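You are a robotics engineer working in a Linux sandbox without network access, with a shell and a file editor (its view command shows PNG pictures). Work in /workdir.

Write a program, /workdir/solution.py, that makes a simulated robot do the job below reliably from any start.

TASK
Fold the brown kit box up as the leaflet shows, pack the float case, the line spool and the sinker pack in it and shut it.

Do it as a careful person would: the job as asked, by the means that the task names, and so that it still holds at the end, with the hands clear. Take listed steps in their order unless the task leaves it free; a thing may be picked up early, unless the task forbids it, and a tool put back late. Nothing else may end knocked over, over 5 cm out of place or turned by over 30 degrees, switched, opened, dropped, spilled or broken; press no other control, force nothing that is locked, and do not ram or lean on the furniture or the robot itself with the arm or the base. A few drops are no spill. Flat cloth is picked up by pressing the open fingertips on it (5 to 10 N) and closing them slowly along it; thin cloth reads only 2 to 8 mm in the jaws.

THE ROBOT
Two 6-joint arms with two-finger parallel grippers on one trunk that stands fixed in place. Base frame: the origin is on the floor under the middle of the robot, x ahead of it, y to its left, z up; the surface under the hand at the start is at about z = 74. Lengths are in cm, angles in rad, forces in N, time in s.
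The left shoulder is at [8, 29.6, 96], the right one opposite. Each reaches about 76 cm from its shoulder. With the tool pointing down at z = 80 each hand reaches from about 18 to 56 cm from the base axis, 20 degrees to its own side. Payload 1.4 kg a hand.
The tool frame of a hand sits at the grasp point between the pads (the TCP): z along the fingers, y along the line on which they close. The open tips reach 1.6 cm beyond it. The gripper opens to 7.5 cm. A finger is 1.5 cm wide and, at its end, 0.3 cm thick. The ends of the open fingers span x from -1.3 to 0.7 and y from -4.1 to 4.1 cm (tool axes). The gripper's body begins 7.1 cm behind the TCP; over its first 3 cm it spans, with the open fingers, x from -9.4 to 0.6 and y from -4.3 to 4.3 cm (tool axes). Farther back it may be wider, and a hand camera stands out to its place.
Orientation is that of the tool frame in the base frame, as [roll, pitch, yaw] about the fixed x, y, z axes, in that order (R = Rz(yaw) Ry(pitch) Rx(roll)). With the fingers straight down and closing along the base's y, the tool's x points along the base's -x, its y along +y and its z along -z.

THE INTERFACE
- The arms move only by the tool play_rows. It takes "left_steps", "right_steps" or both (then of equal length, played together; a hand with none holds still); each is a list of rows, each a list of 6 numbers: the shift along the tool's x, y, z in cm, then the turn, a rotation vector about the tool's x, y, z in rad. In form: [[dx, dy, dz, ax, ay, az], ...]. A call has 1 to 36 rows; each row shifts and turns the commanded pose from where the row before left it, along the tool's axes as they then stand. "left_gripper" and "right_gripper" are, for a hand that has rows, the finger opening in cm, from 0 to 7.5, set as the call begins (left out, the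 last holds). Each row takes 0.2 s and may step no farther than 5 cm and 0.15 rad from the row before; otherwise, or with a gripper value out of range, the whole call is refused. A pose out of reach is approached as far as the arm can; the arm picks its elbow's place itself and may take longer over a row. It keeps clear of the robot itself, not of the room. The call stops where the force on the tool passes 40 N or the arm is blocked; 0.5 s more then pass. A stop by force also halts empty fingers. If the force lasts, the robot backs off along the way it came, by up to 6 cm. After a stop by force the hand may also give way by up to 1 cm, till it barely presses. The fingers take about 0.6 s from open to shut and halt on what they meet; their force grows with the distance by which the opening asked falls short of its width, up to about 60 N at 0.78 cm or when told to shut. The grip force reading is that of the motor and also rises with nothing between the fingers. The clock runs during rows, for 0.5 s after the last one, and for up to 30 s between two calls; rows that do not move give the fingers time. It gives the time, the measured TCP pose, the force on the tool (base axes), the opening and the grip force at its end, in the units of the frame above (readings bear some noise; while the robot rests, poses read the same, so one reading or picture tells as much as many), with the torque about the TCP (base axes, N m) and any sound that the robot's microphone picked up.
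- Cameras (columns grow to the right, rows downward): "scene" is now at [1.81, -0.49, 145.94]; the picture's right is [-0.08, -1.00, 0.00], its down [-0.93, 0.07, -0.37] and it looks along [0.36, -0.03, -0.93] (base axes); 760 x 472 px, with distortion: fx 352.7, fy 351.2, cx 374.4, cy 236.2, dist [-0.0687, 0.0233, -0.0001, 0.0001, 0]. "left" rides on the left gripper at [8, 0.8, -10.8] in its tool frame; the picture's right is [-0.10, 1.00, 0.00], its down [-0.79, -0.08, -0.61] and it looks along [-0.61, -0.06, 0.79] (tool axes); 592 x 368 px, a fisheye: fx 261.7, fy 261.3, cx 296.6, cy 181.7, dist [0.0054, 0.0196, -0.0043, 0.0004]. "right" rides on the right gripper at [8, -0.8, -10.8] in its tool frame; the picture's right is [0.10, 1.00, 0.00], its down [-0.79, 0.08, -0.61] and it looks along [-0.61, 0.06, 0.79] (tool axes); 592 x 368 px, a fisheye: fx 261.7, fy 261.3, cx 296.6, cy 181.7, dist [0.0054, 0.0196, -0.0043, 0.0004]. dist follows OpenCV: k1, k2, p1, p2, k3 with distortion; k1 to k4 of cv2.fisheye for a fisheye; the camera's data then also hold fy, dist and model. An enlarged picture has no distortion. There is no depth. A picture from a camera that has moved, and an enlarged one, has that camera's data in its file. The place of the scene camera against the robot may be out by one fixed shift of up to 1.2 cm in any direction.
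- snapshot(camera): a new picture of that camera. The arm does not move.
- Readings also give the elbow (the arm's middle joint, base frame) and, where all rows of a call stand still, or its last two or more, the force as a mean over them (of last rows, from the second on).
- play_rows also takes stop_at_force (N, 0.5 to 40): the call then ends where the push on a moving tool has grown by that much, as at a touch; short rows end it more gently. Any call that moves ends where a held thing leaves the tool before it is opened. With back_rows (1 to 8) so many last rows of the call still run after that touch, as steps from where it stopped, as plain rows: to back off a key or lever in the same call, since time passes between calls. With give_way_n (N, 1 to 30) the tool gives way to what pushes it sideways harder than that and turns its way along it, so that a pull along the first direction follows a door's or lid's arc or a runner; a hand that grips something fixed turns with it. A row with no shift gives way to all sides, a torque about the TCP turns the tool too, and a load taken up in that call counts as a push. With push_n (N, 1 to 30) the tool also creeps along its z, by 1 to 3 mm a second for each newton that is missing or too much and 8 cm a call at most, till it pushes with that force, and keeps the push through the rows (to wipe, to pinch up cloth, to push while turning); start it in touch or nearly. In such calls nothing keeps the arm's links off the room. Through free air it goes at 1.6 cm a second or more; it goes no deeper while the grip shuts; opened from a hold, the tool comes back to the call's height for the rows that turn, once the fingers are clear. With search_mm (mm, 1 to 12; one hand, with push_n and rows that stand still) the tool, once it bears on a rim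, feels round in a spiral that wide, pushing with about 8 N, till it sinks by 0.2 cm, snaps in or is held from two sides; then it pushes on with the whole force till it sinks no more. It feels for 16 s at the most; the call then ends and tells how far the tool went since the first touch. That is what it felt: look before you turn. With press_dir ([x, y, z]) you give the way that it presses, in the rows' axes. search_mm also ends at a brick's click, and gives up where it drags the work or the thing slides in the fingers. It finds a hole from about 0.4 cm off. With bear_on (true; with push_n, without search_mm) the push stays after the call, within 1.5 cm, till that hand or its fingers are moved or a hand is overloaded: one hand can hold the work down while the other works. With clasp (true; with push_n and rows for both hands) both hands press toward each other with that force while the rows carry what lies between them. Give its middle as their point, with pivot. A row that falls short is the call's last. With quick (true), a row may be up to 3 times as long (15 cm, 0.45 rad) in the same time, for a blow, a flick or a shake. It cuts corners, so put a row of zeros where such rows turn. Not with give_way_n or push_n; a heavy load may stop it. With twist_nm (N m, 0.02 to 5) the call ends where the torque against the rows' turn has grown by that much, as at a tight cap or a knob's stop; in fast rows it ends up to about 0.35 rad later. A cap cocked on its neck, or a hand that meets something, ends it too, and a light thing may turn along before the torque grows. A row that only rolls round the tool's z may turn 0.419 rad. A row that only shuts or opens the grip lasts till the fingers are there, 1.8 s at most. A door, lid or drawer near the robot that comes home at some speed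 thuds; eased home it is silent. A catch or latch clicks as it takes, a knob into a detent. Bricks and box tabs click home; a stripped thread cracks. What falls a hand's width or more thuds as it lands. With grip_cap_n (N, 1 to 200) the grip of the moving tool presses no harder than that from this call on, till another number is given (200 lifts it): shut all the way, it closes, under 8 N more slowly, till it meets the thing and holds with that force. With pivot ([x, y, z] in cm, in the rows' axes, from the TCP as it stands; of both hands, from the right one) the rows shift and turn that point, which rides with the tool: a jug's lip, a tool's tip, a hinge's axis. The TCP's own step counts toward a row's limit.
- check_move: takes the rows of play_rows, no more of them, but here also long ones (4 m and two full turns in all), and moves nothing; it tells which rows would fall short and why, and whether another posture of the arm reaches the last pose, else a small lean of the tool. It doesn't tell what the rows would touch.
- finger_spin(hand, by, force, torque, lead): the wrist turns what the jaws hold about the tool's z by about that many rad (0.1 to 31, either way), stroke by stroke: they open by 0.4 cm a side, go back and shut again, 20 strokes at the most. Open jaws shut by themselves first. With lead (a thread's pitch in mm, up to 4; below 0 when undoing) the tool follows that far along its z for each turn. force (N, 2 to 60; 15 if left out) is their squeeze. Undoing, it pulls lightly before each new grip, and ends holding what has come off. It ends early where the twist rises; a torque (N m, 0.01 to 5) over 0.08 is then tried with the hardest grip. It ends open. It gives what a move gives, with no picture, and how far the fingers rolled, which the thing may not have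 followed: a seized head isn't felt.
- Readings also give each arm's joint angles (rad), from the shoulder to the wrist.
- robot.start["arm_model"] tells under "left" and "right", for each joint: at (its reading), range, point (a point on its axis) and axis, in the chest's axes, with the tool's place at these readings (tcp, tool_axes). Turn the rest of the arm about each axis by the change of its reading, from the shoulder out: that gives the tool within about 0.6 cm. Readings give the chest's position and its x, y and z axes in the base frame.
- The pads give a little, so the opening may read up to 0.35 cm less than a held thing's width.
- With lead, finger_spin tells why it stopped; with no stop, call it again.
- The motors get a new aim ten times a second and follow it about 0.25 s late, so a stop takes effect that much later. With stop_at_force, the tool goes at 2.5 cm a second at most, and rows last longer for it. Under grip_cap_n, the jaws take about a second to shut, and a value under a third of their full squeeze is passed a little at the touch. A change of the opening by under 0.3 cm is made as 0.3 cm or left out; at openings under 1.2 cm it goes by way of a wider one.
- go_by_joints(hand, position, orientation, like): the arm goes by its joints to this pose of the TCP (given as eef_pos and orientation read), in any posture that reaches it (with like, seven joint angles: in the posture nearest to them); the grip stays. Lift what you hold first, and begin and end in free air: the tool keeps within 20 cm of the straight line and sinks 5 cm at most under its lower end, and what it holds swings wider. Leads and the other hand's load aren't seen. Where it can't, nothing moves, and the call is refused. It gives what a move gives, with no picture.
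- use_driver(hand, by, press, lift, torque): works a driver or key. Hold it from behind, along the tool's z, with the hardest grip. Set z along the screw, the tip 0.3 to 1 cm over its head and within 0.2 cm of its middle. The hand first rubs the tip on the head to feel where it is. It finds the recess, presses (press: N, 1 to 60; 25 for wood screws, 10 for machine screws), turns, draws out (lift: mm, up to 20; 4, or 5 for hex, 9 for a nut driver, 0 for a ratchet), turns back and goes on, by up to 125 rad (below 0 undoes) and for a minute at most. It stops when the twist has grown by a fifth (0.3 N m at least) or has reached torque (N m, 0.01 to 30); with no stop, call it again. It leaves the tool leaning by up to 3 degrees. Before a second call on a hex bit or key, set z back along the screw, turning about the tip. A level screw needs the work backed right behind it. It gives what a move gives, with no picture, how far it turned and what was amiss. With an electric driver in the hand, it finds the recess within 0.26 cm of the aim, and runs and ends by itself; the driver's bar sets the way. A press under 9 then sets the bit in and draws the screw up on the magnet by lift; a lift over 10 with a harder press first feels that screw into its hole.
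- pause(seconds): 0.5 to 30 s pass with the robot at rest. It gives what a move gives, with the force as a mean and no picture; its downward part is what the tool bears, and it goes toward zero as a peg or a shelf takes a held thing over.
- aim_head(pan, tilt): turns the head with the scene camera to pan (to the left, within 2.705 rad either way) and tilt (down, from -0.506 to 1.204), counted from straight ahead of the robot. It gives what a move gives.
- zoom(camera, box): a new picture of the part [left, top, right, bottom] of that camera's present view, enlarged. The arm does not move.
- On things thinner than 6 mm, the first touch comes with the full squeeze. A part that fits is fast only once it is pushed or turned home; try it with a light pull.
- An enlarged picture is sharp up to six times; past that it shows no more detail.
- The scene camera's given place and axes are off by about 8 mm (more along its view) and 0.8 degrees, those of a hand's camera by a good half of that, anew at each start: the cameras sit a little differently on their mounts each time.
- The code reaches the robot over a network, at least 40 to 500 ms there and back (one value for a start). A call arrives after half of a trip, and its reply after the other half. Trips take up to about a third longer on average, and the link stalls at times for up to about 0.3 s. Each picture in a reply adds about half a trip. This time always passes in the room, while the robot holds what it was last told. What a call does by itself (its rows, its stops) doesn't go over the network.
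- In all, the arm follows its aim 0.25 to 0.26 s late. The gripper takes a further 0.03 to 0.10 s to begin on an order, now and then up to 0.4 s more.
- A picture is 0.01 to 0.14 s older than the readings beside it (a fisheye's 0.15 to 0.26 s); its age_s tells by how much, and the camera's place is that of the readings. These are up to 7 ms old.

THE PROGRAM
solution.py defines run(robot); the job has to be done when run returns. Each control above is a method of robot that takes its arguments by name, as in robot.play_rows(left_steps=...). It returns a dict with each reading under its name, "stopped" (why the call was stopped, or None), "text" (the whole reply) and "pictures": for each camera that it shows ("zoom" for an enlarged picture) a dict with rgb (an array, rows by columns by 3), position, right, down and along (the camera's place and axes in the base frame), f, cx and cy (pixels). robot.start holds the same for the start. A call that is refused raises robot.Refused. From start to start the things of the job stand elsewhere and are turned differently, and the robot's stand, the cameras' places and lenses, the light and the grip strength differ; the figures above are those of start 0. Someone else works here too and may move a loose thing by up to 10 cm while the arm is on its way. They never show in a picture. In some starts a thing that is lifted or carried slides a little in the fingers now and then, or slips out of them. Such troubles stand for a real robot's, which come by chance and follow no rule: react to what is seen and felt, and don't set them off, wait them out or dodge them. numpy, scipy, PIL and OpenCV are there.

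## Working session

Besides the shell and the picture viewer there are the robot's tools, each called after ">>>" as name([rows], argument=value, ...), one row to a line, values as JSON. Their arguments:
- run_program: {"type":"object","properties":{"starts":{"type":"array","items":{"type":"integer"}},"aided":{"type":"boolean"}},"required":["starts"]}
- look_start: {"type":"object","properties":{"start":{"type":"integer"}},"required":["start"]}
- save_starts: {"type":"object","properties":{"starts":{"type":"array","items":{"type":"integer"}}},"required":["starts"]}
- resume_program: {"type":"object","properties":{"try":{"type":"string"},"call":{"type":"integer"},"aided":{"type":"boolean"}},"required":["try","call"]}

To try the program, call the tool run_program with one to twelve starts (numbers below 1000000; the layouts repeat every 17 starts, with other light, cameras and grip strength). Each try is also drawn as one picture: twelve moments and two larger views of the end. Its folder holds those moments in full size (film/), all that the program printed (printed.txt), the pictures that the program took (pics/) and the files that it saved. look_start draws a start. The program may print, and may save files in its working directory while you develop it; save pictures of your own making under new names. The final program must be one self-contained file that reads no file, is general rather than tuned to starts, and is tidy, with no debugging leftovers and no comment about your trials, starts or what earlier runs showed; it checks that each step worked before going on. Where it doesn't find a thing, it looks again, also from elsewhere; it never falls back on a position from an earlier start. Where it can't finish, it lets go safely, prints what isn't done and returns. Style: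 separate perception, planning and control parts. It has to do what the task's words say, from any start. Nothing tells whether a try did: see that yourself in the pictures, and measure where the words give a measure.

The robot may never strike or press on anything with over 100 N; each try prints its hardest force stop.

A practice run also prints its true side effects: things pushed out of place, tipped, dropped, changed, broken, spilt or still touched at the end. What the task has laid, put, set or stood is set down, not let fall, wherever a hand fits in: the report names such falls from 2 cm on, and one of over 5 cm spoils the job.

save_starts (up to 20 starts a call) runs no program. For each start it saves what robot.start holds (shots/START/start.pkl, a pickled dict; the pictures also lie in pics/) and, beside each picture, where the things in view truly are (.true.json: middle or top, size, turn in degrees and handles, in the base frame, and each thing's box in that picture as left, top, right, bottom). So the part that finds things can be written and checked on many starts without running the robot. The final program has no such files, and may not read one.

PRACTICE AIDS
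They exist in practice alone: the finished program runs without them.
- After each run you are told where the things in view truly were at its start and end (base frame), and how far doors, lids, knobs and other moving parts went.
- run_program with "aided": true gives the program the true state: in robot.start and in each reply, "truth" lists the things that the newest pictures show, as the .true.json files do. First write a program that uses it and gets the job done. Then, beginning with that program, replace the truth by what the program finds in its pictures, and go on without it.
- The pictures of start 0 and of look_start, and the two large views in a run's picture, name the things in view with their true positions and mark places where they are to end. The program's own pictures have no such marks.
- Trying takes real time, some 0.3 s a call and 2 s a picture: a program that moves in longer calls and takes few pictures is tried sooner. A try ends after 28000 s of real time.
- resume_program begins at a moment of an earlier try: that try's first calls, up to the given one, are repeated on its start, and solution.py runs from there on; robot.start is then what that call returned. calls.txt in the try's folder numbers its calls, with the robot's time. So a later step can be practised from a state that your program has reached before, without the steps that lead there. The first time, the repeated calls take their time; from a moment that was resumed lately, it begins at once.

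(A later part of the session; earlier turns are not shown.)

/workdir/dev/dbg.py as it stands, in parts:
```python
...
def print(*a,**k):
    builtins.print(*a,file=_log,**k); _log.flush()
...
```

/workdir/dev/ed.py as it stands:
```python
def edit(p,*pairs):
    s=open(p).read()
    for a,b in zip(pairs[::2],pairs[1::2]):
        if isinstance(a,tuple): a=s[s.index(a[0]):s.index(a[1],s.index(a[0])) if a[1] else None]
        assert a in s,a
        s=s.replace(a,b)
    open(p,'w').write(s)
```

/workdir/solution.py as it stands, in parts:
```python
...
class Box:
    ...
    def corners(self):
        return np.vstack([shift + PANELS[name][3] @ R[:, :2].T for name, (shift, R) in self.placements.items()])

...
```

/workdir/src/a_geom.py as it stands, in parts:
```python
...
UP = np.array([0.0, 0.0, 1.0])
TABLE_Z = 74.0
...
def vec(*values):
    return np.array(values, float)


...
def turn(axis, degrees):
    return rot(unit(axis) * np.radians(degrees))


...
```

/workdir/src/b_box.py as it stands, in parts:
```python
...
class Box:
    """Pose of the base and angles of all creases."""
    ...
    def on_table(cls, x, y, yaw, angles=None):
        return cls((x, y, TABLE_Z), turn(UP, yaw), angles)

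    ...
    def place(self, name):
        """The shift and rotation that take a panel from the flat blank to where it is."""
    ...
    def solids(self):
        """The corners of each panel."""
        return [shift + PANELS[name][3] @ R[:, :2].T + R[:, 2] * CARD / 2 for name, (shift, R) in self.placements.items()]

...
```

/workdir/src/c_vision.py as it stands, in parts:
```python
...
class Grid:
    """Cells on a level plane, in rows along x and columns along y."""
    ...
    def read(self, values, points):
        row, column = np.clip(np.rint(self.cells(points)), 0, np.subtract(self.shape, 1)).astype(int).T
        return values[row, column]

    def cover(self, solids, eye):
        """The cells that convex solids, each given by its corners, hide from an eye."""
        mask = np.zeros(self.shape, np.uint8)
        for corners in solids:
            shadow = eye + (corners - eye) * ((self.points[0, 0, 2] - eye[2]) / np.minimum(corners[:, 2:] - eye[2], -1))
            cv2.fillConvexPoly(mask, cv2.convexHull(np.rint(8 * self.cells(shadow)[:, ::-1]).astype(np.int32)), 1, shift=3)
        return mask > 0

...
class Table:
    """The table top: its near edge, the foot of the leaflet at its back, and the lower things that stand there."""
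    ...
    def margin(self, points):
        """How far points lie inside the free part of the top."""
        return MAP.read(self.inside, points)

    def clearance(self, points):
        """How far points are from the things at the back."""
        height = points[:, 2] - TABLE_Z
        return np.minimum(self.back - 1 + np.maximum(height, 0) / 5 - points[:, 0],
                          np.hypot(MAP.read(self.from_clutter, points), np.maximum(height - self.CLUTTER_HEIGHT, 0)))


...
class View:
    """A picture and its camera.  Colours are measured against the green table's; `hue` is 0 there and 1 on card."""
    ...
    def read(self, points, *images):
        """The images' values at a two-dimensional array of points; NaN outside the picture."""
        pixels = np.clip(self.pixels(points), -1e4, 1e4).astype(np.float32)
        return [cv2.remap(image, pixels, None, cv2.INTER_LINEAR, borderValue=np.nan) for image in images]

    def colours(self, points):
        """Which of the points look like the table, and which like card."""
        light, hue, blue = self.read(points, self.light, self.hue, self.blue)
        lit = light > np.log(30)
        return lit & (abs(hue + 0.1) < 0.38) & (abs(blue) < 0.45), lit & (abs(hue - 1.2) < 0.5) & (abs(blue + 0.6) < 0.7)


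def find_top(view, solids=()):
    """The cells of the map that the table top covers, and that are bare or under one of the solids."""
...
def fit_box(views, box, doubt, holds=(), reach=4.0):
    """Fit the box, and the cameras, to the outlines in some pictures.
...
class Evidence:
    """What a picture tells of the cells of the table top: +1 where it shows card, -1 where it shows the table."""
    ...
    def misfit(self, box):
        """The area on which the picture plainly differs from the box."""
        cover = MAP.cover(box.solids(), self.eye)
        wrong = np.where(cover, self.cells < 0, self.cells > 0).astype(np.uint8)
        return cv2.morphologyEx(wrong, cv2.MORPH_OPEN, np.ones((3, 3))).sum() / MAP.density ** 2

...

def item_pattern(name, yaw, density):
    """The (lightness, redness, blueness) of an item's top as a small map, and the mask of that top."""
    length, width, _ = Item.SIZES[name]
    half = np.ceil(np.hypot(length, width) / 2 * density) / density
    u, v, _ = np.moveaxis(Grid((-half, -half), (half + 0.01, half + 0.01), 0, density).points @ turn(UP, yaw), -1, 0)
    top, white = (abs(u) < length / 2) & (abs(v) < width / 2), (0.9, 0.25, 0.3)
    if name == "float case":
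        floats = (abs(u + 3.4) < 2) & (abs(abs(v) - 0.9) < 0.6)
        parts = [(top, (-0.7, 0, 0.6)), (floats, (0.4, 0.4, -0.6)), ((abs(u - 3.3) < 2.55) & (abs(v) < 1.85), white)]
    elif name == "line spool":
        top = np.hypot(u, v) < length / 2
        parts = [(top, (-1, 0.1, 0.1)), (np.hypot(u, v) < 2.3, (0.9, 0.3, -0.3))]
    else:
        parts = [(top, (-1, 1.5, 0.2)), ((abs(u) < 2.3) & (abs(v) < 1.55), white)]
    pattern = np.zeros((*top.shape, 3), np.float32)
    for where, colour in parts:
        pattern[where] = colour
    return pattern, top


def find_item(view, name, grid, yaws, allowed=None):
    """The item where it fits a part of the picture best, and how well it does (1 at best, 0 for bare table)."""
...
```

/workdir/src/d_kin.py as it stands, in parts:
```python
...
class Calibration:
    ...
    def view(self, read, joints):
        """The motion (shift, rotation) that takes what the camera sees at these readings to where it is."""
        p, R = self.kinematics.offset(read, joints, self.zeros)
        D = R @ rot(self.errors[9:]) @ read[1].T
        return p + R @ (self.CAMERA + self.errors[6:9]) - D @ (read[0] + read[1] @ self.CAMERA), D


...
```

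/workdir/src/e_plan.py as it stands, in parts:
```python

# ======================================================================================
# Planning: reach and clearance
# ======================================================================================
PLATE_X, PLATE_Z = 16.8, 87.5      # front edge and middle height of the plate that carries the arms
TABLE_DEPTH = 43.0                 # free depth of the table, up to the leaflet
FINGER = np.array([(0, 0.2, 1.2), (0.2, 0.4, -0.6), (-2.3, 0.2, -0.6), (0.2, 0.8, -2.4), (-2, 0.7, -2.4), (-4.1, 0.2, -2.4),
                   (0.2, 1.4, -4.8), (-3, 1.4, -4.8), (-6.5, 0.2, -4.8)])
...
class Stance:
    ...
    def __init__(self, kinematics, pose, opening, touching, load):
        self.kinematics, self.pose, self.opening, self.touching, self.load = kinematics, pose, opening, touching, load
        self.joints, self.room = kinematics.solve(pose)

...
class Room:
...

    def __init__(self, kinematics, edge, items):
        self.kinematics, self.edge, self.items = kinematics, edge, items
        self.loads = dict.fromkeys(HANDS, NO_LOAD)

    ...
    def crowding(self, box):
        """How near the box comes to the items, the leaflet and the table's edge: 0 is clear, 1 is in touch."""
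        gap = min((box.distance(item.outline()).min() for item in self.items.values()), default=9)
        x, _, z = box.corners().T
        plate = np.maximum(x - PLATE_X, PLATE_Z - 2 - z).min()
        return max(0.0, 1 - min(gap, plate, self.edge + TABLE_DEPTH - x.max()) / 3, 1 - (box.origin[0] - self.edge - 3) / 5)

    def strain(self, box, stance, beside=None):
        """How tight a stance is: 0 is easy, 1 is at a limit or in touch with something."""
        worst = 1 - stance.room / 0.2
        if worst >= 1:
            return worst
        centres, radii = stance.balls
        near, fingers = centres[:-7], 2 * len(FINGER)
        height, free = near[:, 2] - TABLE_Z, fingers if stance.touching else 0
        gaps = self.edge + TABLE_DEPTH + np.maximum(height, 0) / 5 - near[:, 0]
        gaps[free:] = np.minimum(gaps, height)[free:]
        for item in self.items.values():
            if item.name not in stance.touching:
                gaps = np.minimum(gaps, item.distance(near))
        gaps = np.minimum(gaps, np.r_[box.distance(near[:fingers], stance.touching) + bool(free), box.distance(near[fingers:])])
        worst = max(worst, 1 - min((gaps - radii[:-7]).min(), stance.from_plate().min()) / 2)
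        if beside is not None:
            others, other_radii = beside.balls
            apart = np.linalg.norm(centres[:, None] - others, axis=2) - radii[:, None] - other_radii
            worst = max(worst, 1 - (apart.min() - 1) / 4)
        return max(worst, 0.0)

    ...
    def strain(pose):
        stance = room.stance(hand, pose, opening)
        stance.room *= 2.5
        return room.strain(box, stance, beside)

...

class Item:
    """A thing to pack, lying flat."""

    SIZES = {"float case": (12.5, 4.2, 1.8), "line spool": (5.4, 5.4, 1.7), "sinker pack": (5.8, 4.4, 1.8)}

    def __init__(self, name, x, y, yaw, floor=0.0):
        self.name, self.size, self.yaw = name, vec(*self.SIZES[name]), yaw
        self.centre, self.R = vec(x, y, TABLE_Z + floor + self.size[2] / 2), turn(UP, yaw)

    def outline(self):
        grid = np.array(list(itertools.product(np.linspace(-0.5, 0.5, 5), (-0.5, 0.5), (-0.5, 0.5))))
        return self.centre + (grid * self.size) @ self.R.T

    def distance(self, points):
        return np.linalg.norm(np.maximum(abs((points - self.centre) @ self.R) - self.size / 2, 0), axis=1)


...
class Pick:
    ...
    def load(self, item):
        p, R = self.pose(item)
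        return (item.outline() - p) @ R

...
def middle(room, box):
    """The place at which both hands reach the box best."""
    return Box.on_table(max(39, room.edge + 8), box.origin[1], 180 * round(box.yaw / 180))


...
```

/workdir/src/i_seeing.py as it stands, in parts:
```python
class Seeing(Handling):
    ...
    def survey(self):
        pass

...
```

```bash
cd /workdir; export OMP_NUM_THREADS=1; python3 - <<'E'
exec(open('/workdir/dev/ed.py').read())
edit('src/e_plan.py',('class Item:','# ======================================================================================\n# Planning: grips'),'',
 'TABLE_DEPTH = 43.0                 # free depth of the table, up to the leaflet\n','',
 '''    def __init__(self, kinematics, edge, items):
        self.kinematics, self.edge, self.items = kinematics, edge, items''','''    def __init__(self, kinematics, table):
        self.kinematics, self.table, self.items = kinematics, table, {}''',
 ('''        x, _, z = box.corners().T''','''    def strain(self'''),'''        corners = np.vstack(box.solids())
        plate = np.maximum(corners[:, 0] - PLATE_X, PLATE_Z - 2 - corners[:, 2]).min()
        return max(0.0, 1 - min(gap, plate, self.table.clearance(corners).min()) / 3, 1 - (box.origin[0] - self.table.edge - 3) / 5)

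''',"        gaps = self.edge + TABLE_DEPTH + np.maximum(height, 0) / 5 - near[:, 0]\n","        gaps = self.table.clearance(near)\n",
 "max(39, room.edge + 8), box.origin[1], 180","max(39, room.table.edge + 8), np.clip(box.origin[1], -3, 3), 180")
E
cat > dev/t27.py <<'E'
exec(open('/workdir/dev/off.py').read())
N=(0,1,2,4,5,6,7,8,9,10,11,12); ims=[]; tops={}
for n in N:
    s=pickle.load(open(f'runs/052_start{n}/survey.pkl','rb')); o,R,items=s['truth']; tb=Box(o,R); t0=time.time()
    v=View(s['scene']); top=find_top(v)
    hull=MAP.cover([MAP.points[top]],v.eye)
    b=Evidence(v,hull).place(Box.on_table(50,0,0),range(-180,180,6),35); t1=time.time()
    b,_,k=fit_box([(v,0.01,0.01)],b,np.r_[2,2,2,1,1,4,[.01]*14],reach=2.5); t2=time.time()
    _,(v2,),k2=fit_box([(v,1.5,1)],tb,np.r_[[1e-3]*20]); top=find_top(v2,tb.solids()); T=Table(top); tops[n]=top
    line=f'{n} {b.origin-o} {(b.yaw-tb.yaw+180)%360-180:.1f} {k} {k2} edge {T.edge:.1f} back {T.back:.1f} mis {Evidence(v2,top).misfit(tb):.0f}'
    G=Grid((10,-70),(90,70),75.8,3); t3=time.time()
    for name in Item.SIZES:
        it,sc=find_item(v2,name,G,range(0,360,10),T.margin(G.points.reshape(-1,3)).reshape(G.shape)>1); t=items[name]
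        line+=f" | {sc:.2f} {it.centre[:2]-t['centre'][:2]} {(it.yaw-t['yaw']+90)%180-90:.0f}"
    print(line,f'{t1-t0:.1f} {t2-t1:.1f} {time.time()-t3:.1f}')
    tab,card=v2.colours(MAP.points); im=np.dstack([top*120,tab*200,card*250]).astype(np.uint8)[::-1,::-1]; ims.append(im)
cv2.imwrite('tmp/a.png',np.vstack([np.hstack(ims[i:i+4]) for i in range(0,12,4)])); pickle.dump(tops,open('dev/tops.pkl','wb'))
E
python3 dev/t27.py
```

```text
0 [ 0.76 -0.09 -0.61] 0.2 239 231 edge 19.0 back 59.0 mis 2 | 0.38 [ 1.33 -3.2 ] 85 | 0.61 [0.1 0.1] 88 | 0.74 [ 0.07 -0.33] -4 0.2 0.0 1.1
1 [-0.06  0.31  0.23] 0.2 269 269 edge 30.5 back 74.5 mis 12 | 0.38 [-0.23 -0.2 ] 2 | 0.66 [-0.2  -0.07] 76 | 0.73 [ 0.07 -0.1 ] -5 0.2 0.0 1.0
2 [-1.18  0.85 -0.12] 0.7 284 286 edge 20.5 back 65.0 mis 2 | 0.37 [-0.1  -0.17] 1 | 0.79 [0.   0.07] 86 | 0.80 [ 0.13 -0.1 ] 3 0.2 0.0 1.1
4 [ 0.74  1.96 -0.04] 0.8 272 273 edge 35.5 back 79.0 mis 0 | 0.46 [-0.2  0.1] 3 | 0.64 [ 0.1  -0.07] 83 | 0.68 [-0.4  -0.07] 1 0.2 0.0 1.1
5 [-0.51  1.   -0.14] 0.1 274 274 edge 25.5 back 69.5 mis 10 | 0.47 [-0.27 -0.07] 1 | 0.76 [-0.2   0.13] -85 | 0.77 [ 0.03 -0.27] 5 0.2 0.0 1.1
6 [ 0.59 -0.39  0.97] 0.0 273 273 edge 30.5 back 74.5 mis 14 | 0.36 [-0.3   0.17] 7 | 0.82 [-0.07 -0.1 ] 72 | 0.79 [-0.07 -0.23] 3 0.2 0.0 1.1
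7 [-0.09  0.1   1.72] 0.4 286 285 edge 25.5 back 69.5 mis 5 | 0.35 [-0.37 -0.17] -1 | 0.63 [-0.1   0.03] -75 | 0.69 [ 0.07 -0.17] 9 0.2 0.0 1.1
8 [ 0.42  0.74 -0.35] 0.2 281 281 edge 30.5 back 74.5 mis 2 | 0.39 [-0.33  0.1 ] 6 | 0.58 [-0.03  0.07] 75 | 0.75 [-0.13 -0.2 ] -2 0.2 0.0 1.1
9 [-0.71  1.34  0.41] -0.4 247 248 edge 18.5 back 60.5 mis 0 | 0.39 [-0.17 -0.1 ] 6 | 0.70 [0.1  0.07] -85 | 0.77 [-0.2 -0.1] -7 0.2 0.0 1.1
10 [ 0.49 -0.52  0.04] 0.0 296 296 edge 30.5 back 75.0 mis 2 | 0.40 [-0.1  -0.17] 2 | 0.72 [-0.17  0.13] -64 | 0.72 [-0.1  -0.03] 3 0.2 0.0 1.1
11 [-0.58 -0.43  0.52] -0.2 270 269 edge 18.5 back 59.5 mis 4 | 0.40 [-0.27 -0.07] 4 | 0.44 [-0.27 -0.13] 85 | 0.74 [-0.07 -0.03] -5 0.2 0.0 1.1
12 [-0.05  0.25  1.03] 0.4 277 278 edge 19.0 back 60.0 mis 0 | 0.39 [ 5.23 -4.07] -4 | 0.65 [-0.13  0.13] 56 | 0.81 [-0.13 -0.27] -2 0.2 0.0 1.1
```

View /workdir/tmp/a.png

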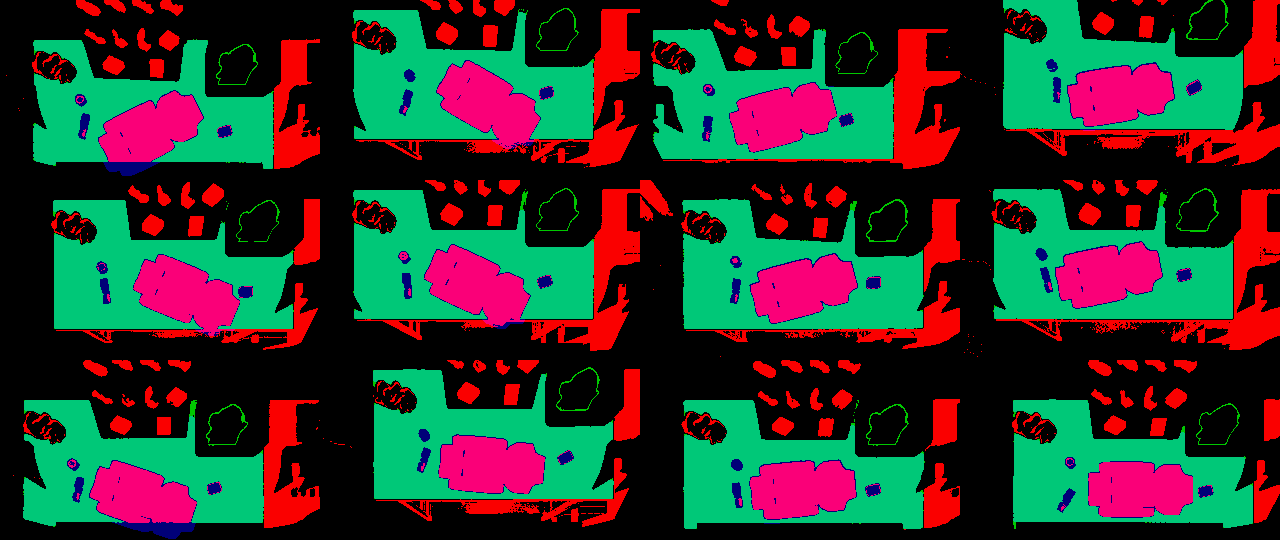

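```bash
cd /workdir; export OMP_NUM_THREADS=1; cat > dev/t28.py <<'E'
exec(open('/workdir/dev/off.py').read())
N=(0,1,2,4,5,6,7,8,9,10,11,12); acc={k:[] for k in Item.SIZES}
for n in N:
    s=pickle.load(open(f'runs/052_start{n}/survey.pkl','rb')); o,R,items=s['truth']; tb=Box(o,R)
    _,(v,),k2=fit_box([(View(s['zoom']),1.5,1)],tb,np.r_[[1e-3]*20])
    for name in acc:
        t=items[name]; G=Grid((-12,-12),(12.01,12.01),0,5); P=G.points@turn(UP,t['yaw']).T+(*t['centre'][:2],75.8)
        light,hue,blue=v.read(P,v.light,v.hue,v.blue); ground=np.logical_or(*v.colours(P)).astype(np.float32)
        around=gaussian_filter(np.nan_to_num(light)*ground,20)/(gaussian_filter(ground,20)+1e-4)
        acc[name].append(np.dstack([np.clip((light - around) / 0.35, -1, 1), np.clip(hue / 2, -0.3, 1.5), np.clip(blue, -1, 1)]))
np.set_printoptions(precision=1,linewidth=220)
for name,(us,vs) in (('float case',(range(-30,31,4),(-9,-5,0,5,9))),('line spool',(range(-14,15,2),(0,))),('sinker pack',(range(-14,15,2),(0,)))):
    M=np.nanmean(acc[name],0); print(name,np.array(us)/5)
    for ch in range(3):
        for v in vs: print(' ',ch,v/5,M[60+np.array(us),60+v,ch])
E
python3 dev/t28.py 2>&1 | grep -v -i warn
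```

```text
float case [-6.  -5.2 -4.4 -3.6 -2.8 -2.  -1.2 -0.4  0.4  1.2  2.   2.8  3.6  4.4  5.2  6. ]
  0 -1.8 [-0.6 -0.7 -0.5 -0.3 -0.1 -0.9 -0.7 -0.6 -0.7  0.4  0.3  0.3  0.3  0.2  0.6  0.2]
  0 -1.0 [-0.2  0.5  1.   1.   1.  -0.4 -0.4 -0.5 -0.6  1.   0.9  0.7  1.   0.9  1.   0.2]
  0 0.0 [-0.4 -0.5 -0.1  0.3  0.1 -0.6 -0.6 -0.5 -0.6  1.   1.   1.   1.   1.   1.   0.2]
  0 1.0 [ 0.   0.5  0.9  1.   1.   0.  -0.1 -0.1 -0.2  0.5  0.9  0.7  0.3  0.7  0.9  0.3]
  0 1.8 [0.4 0.3 0.3 0.4 0.4 0.4 0.4 0.4 0.3 1.  1.  1.  0.9 0.9 0.9 0.2]
  1 -1.8 [0.2 0.3 0.4 0.4 0.3 0.5 0.2 0.2 0.2 0.2 0.2 0.2 0.2 0.2 0.2 0.1]
  1 -1.0 [0.2 0.4 0.5 0.5 0.3 1.  0.4 0.3 0.2 0.2 0.2 0.2 0.2 0.2 0.2 0.1]
  1 0.0 [0.2 0.3 0.2 0.1 0.2 0.2 0.2 0.2 0.2 0.2 0.2 0.2 0.2 0.2 0.2 0.1]
  1 1.0 [0.2 0.2 0.2 0.1 0.1 0.1 0.2 0.1 0.2 0.2 0.2 0.2 0.2 0.2 0.2 0.1]
  1 1.8 [0.1 0.1 0.1 0.1 0.1 0.1 0.1 0.1 0.1 0.2 0.2 0.2 0.2 0.2 0.2 0.1]
  2 -1.8 [ 0.6  0.1 -0.1 -0.2 -0.6  0.4  0.5  0.6  0.5  0.3  0.3  0.3  0.3  0.3  0.3  0.1]
  2 -1.0 [ 0.4 -0.2 -0.4 -0.5 -1.   0.1  0.4  0.6  0.5  0.3  0.3  0.3  0.3  0.3  0.3  0.1]
  2 0.0 [ 0.5  0.3 -0.4 -0.9 -0.8  0.1  0.5  0.6  0.5  0.3  0.3  0.3  0.3  0.3  0.3  0.1]
  2 1.0 [ 0.4  0.4 -0.3 -1.  -1.  -0.1  0.4  0.4  0.4  0.3  0.3  0.3  0.3  0.3  0.3  0.1]
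  2 1.8 [0.1 0.1 0.1 0.1 0.1 0.1 0.1 0.1 0.1 0.2 0.2 0.2 0.2 0.2 0.2 0.1]
line spool [-2.8 -2.4 -2.  -1.6 -1.2 -0.8 -0.4  0.   0.4  0.8  1.2  1.6  2.   2.4  2.8]
  0 0.0 [-0.2 -0.6  1.   1.   1.   1.   1.   1.   1.   1.   0.9  1.   1.  -0.7 -1. ]
  1 0.0 [0.1 0.2 0.3 0.3 0.3 0.3 0.3 0.3 0.3 0.3 0.3 0.3 0.3 0.3 0.1]
  2 0.0 [ 0.1 -0.2 -0.3 -0.4 -0.4 -0.4 -0.4 -0.4 -0.5 -0.4 -0.5 -0.4 -0.3 -0.2 -0.2]
sinker pack [-2.8 -2.4 -2.  -1.6 -1.2 -0.8 -0.4  0.   0.4  0.8  1.2  1.6  2.   2.4  2.8]
  0 0.0 [-0.9 -0.9  1.   1.   1.   1.   1.   1.   1.   1.   1.   1.   1.   1.  -0.9]
  1 0.0 [1.5 1.4 0.3 0.2 0.2 0.2 0.2 0.2 0.2 0.2 0.2 0.2 0.2 0.5 0.9]
  2 0.0 [ 0.1  0.1  0.3  0.3  0.3  0.3  0.3  0.3  0.3  0.3  0.3  0.3  0.3  0.3 -0. ]
```

```bash
cd /workdir; export OMP_NUM_THREADS=1; python3 - <<'E'
exec(open('/workdir/dev/ed.py').read())
edit('src/c_vision.py',('def item_pattern(',None),'''def item_pattern(name, yaw, sight, density):
    """The (lightness, redness, blueness) of an item that is seen along `sight`, as a small map, and its mask."""
    length, width, height = Item.SIZES[name]
    half = np.ceil((np.hypot(length, width) / 2 + 0.5) * density) / density
    cells, white = Grid((-half, -half), (half + 0.01, half + 0.01), 0, density).points, (0.95, 0.25, 0.3)

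    def patch(length, width, u=0.0, v=0.0, depth=0.0):
        return (abs((cells - sight * depth / sight[2]) @ turn(UP, yaw) - (u, v, 0))[..., :2] < (length / 2, width / 2)).all(2)

    if name == "float case":
        parts = [(patch(length, width), (0.3, 0.1, 0.1)), (patch(length - 0.4, width - 0.4, depth=height - 0.1), (-0.7, 0.2, 0.55)),
                 *((patch(3.4, 1.3, -3.7, v, height / 2), (0.9, 0.3, -0.7)) for v in (-0.9, 0.9)), (patch(5.1, 3.7, 3.3), white)]
    elif name == "line spool":
        radius = np.linalg.norm(cells, axis=2)
        parts = [(radius < length / 2, (-0.8, 0.15, 0)), (radius < 2.25, (0.95, 0.3, -0.3))]
    else:
        parts = [(patch(length, width), (-0.9, 1.4, 0.1)), (patch(4.7, 3.2), white)]
    pattern = np.zeros(cells.shape, np.float32)
    for where, colour in parts:
        pattern[where] = colour
    return cv2.GaussianBlur(pattern, (0, 0), 0.15 * density), pattern.any(2).astype(np.uint8)


def find_item(view, table, name, near, radius, yaws, floor=0.0, density=3):
    """How well an item fits the picture (1 at best, 0 for bare table) at its best place round `near`, and the item there."""
    length, _, height = Item.SIZES[name]
    span = radius + length / 2 + 2
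    grid = Grid(vec(*near[:2]) - span, vec(*near[:2]) + span, TABLE_Z + floor + height, density)
    light, hue, blue = map(np.nan_to_num, view.read(grid.points, view.light, view.hue, view.blue))
    ground = np.logical_or(*view.colours(grid.points)).astype(np.float32)
    around = gaussian_filter(light * ground, 4 * density) / (gaussian_filter(ground, 4 * density) + 1e-4)
    colours = np.dstack([np.clip((light - around) / 0.35, -1, 1), np.clip(hue / 2, -0.3, 1.5), np.clip(blue, -1, 1)])
    colours, off_table = cv2.GaussianBlur(colours, (0, 0), 0.12 * density), table.margin(grid.points) < 1
    found = []
    for yaw in [0] if name == "line spool" else yaws:
        pattern, mask = item_pattern(name, yaw, grid.points.mean((0, 1)) - view.eye, density)
        inner = (slice(len(mask) // 2, -(len(mask) // 2)),) * 2
        scores = 1 - cv2.matchTemplate(colours, pattern, cv2.TM_SQDIFF, mask=mask) / (pattern[mask > 0] ** 2).sum()
        _, score, _, (column, row) = cv2.minMaxLoc(scores - off_table[inner])
        found.append((score, Item(name, *grid.points[inner][row, column, :2], yaw, floor)))
    return max(found, key=lambda pair: pair[0])


def search_item(view, table, name):
    """The same for the whole table."""
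    return max((find_item(view, table, name, ((table.edge + table.back) / 2, y), 25, range(0, 360, 15)) for y in (-42, 0, 42)),
               key=lambda pair: pair[0])
''',"astype(int).T\n        return values[row, column]","astype(int).T\n        return values[row, column].T")
edit('src/c_vision.py',"(cells - sight * depth / sight[2])","(cells - sight * depth / abs(sight[2]) * -1)")
edit('src/c_vision.py',"(cells - sight * depth / abs(sight[2]) * -1)","(cells - sight * depth / sight[2])")
edit('dev/t27.py',"it,sc=find_item(v2,name,G,range(0,360,10),T.margin(G.points.reshape(-1,3)).reshape(G.shape)>1); t=items[name]",
"sc0,it=search_item(v2,T,name); t=items[name]; _,(z,),_=fit_box([(View(s['zoom']),1.5,1)],tb,np.r_[[1e-3]*20]); sc,it=find_item(z if it.centre[1]>-36 else v2,T,name,it.centre,2,it.yaw+np.arange(-12,13,2),density=8); line+=f' |{sc0:.2f}'",
"line=f'{n} {b.origin-o} {(b.yaw-tb.yaw+180)%360-180:.1f} {k} {k2} edge {T.edge:.1f} back {T.back:.1f} mis {Evidence(v2,top).misfit(tb):.0f}'","line=f'{n}'",'" | {sc','" {sc')
E
python3 dev/t27.py
```

```text
0 |0.61 0.70 [0.21 0.09] -2 |0.79 0.77 [ 0.12 -0.01] 88 |0.85 0.94 [-0.07 -0.13] -1 0.2 0.0 1.2
1 |0.53 0.31 [0.02 0.01] 0 |0.71 0.85 [-0.14  0.08] 76 |0.81 0.93 [-0.03 -0.15] 0 0.2 0.0 1.2
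2 |0.61 -1.81 [-3.06  2.92] -16 |0.83 -2.26 [ 2.35 -2.29] 86 |0.84 0.92 [ 0.08 -0.23] 0 0.2 0.0 1.2
4 |0.48 0.72 [0.34 0.14] -1 |0.71 0.78 [0.24 0.03] 83 |0.77 0.82 [-0.28 -0.12] -1 0.2 0.0 1.2
5 |0.51 0.77 [-0.02  0.14] -1 |0.86 0.82 [-0.02  0.15] -85 |0.85 0.90 [-0.06 -0.19] -1 0.2 0.0 1.2
6 |0.64 0.70 [0.03 0.13] 1 |0.81 0.92 [-0.01  0.04] 72 |0.90 0.92 [-0.16 -0.16] 0 0.2 0.0 1.2
7 |0.62 0.72 [0.01 0.  ] -2 |0.70 0.80 [-0.04  0.05] -75 |0.77 0.85 [ 0.1  -0.22] 1 0.2 0.0 1.2
8 |0.60 0.71 [0.25 0.06] -1 |0.77 0.90 [ 0.15 -0.04] 75 |0.82 0.93 [-0.23 -0.13] 1 0.2 0.0 1.2
9 |0.58 0.30 [ 0.29 -0.02] -1 |0.79 0.91 [0.03 0.08] -85 |0.82 0.93 [-0.08 -0.11] 0 0.2 0.0 1.2
10 |0.51 0.72 [0.07 0.13] 0 |0.81 0.88 [-0.07  0.15] -64 |0.81 0.88 [ 0.06 -0.17] -1 0.2 0.0 1.2
11 |0.58 0.69 [0.15 0.14] 0 |0.62 0.71 [0.08 0.09] 85 |0.81 0.87 [ 0.01 -0.08] 0 0.2 0.0 1.2
12 |0.46 0.67 [0.02 0.02] -1 |0.78 0.78 [0.05 0.15] 56 |0.84 0.92 [-0.1  -0.07] 1 0.2 0.0 1.2
```

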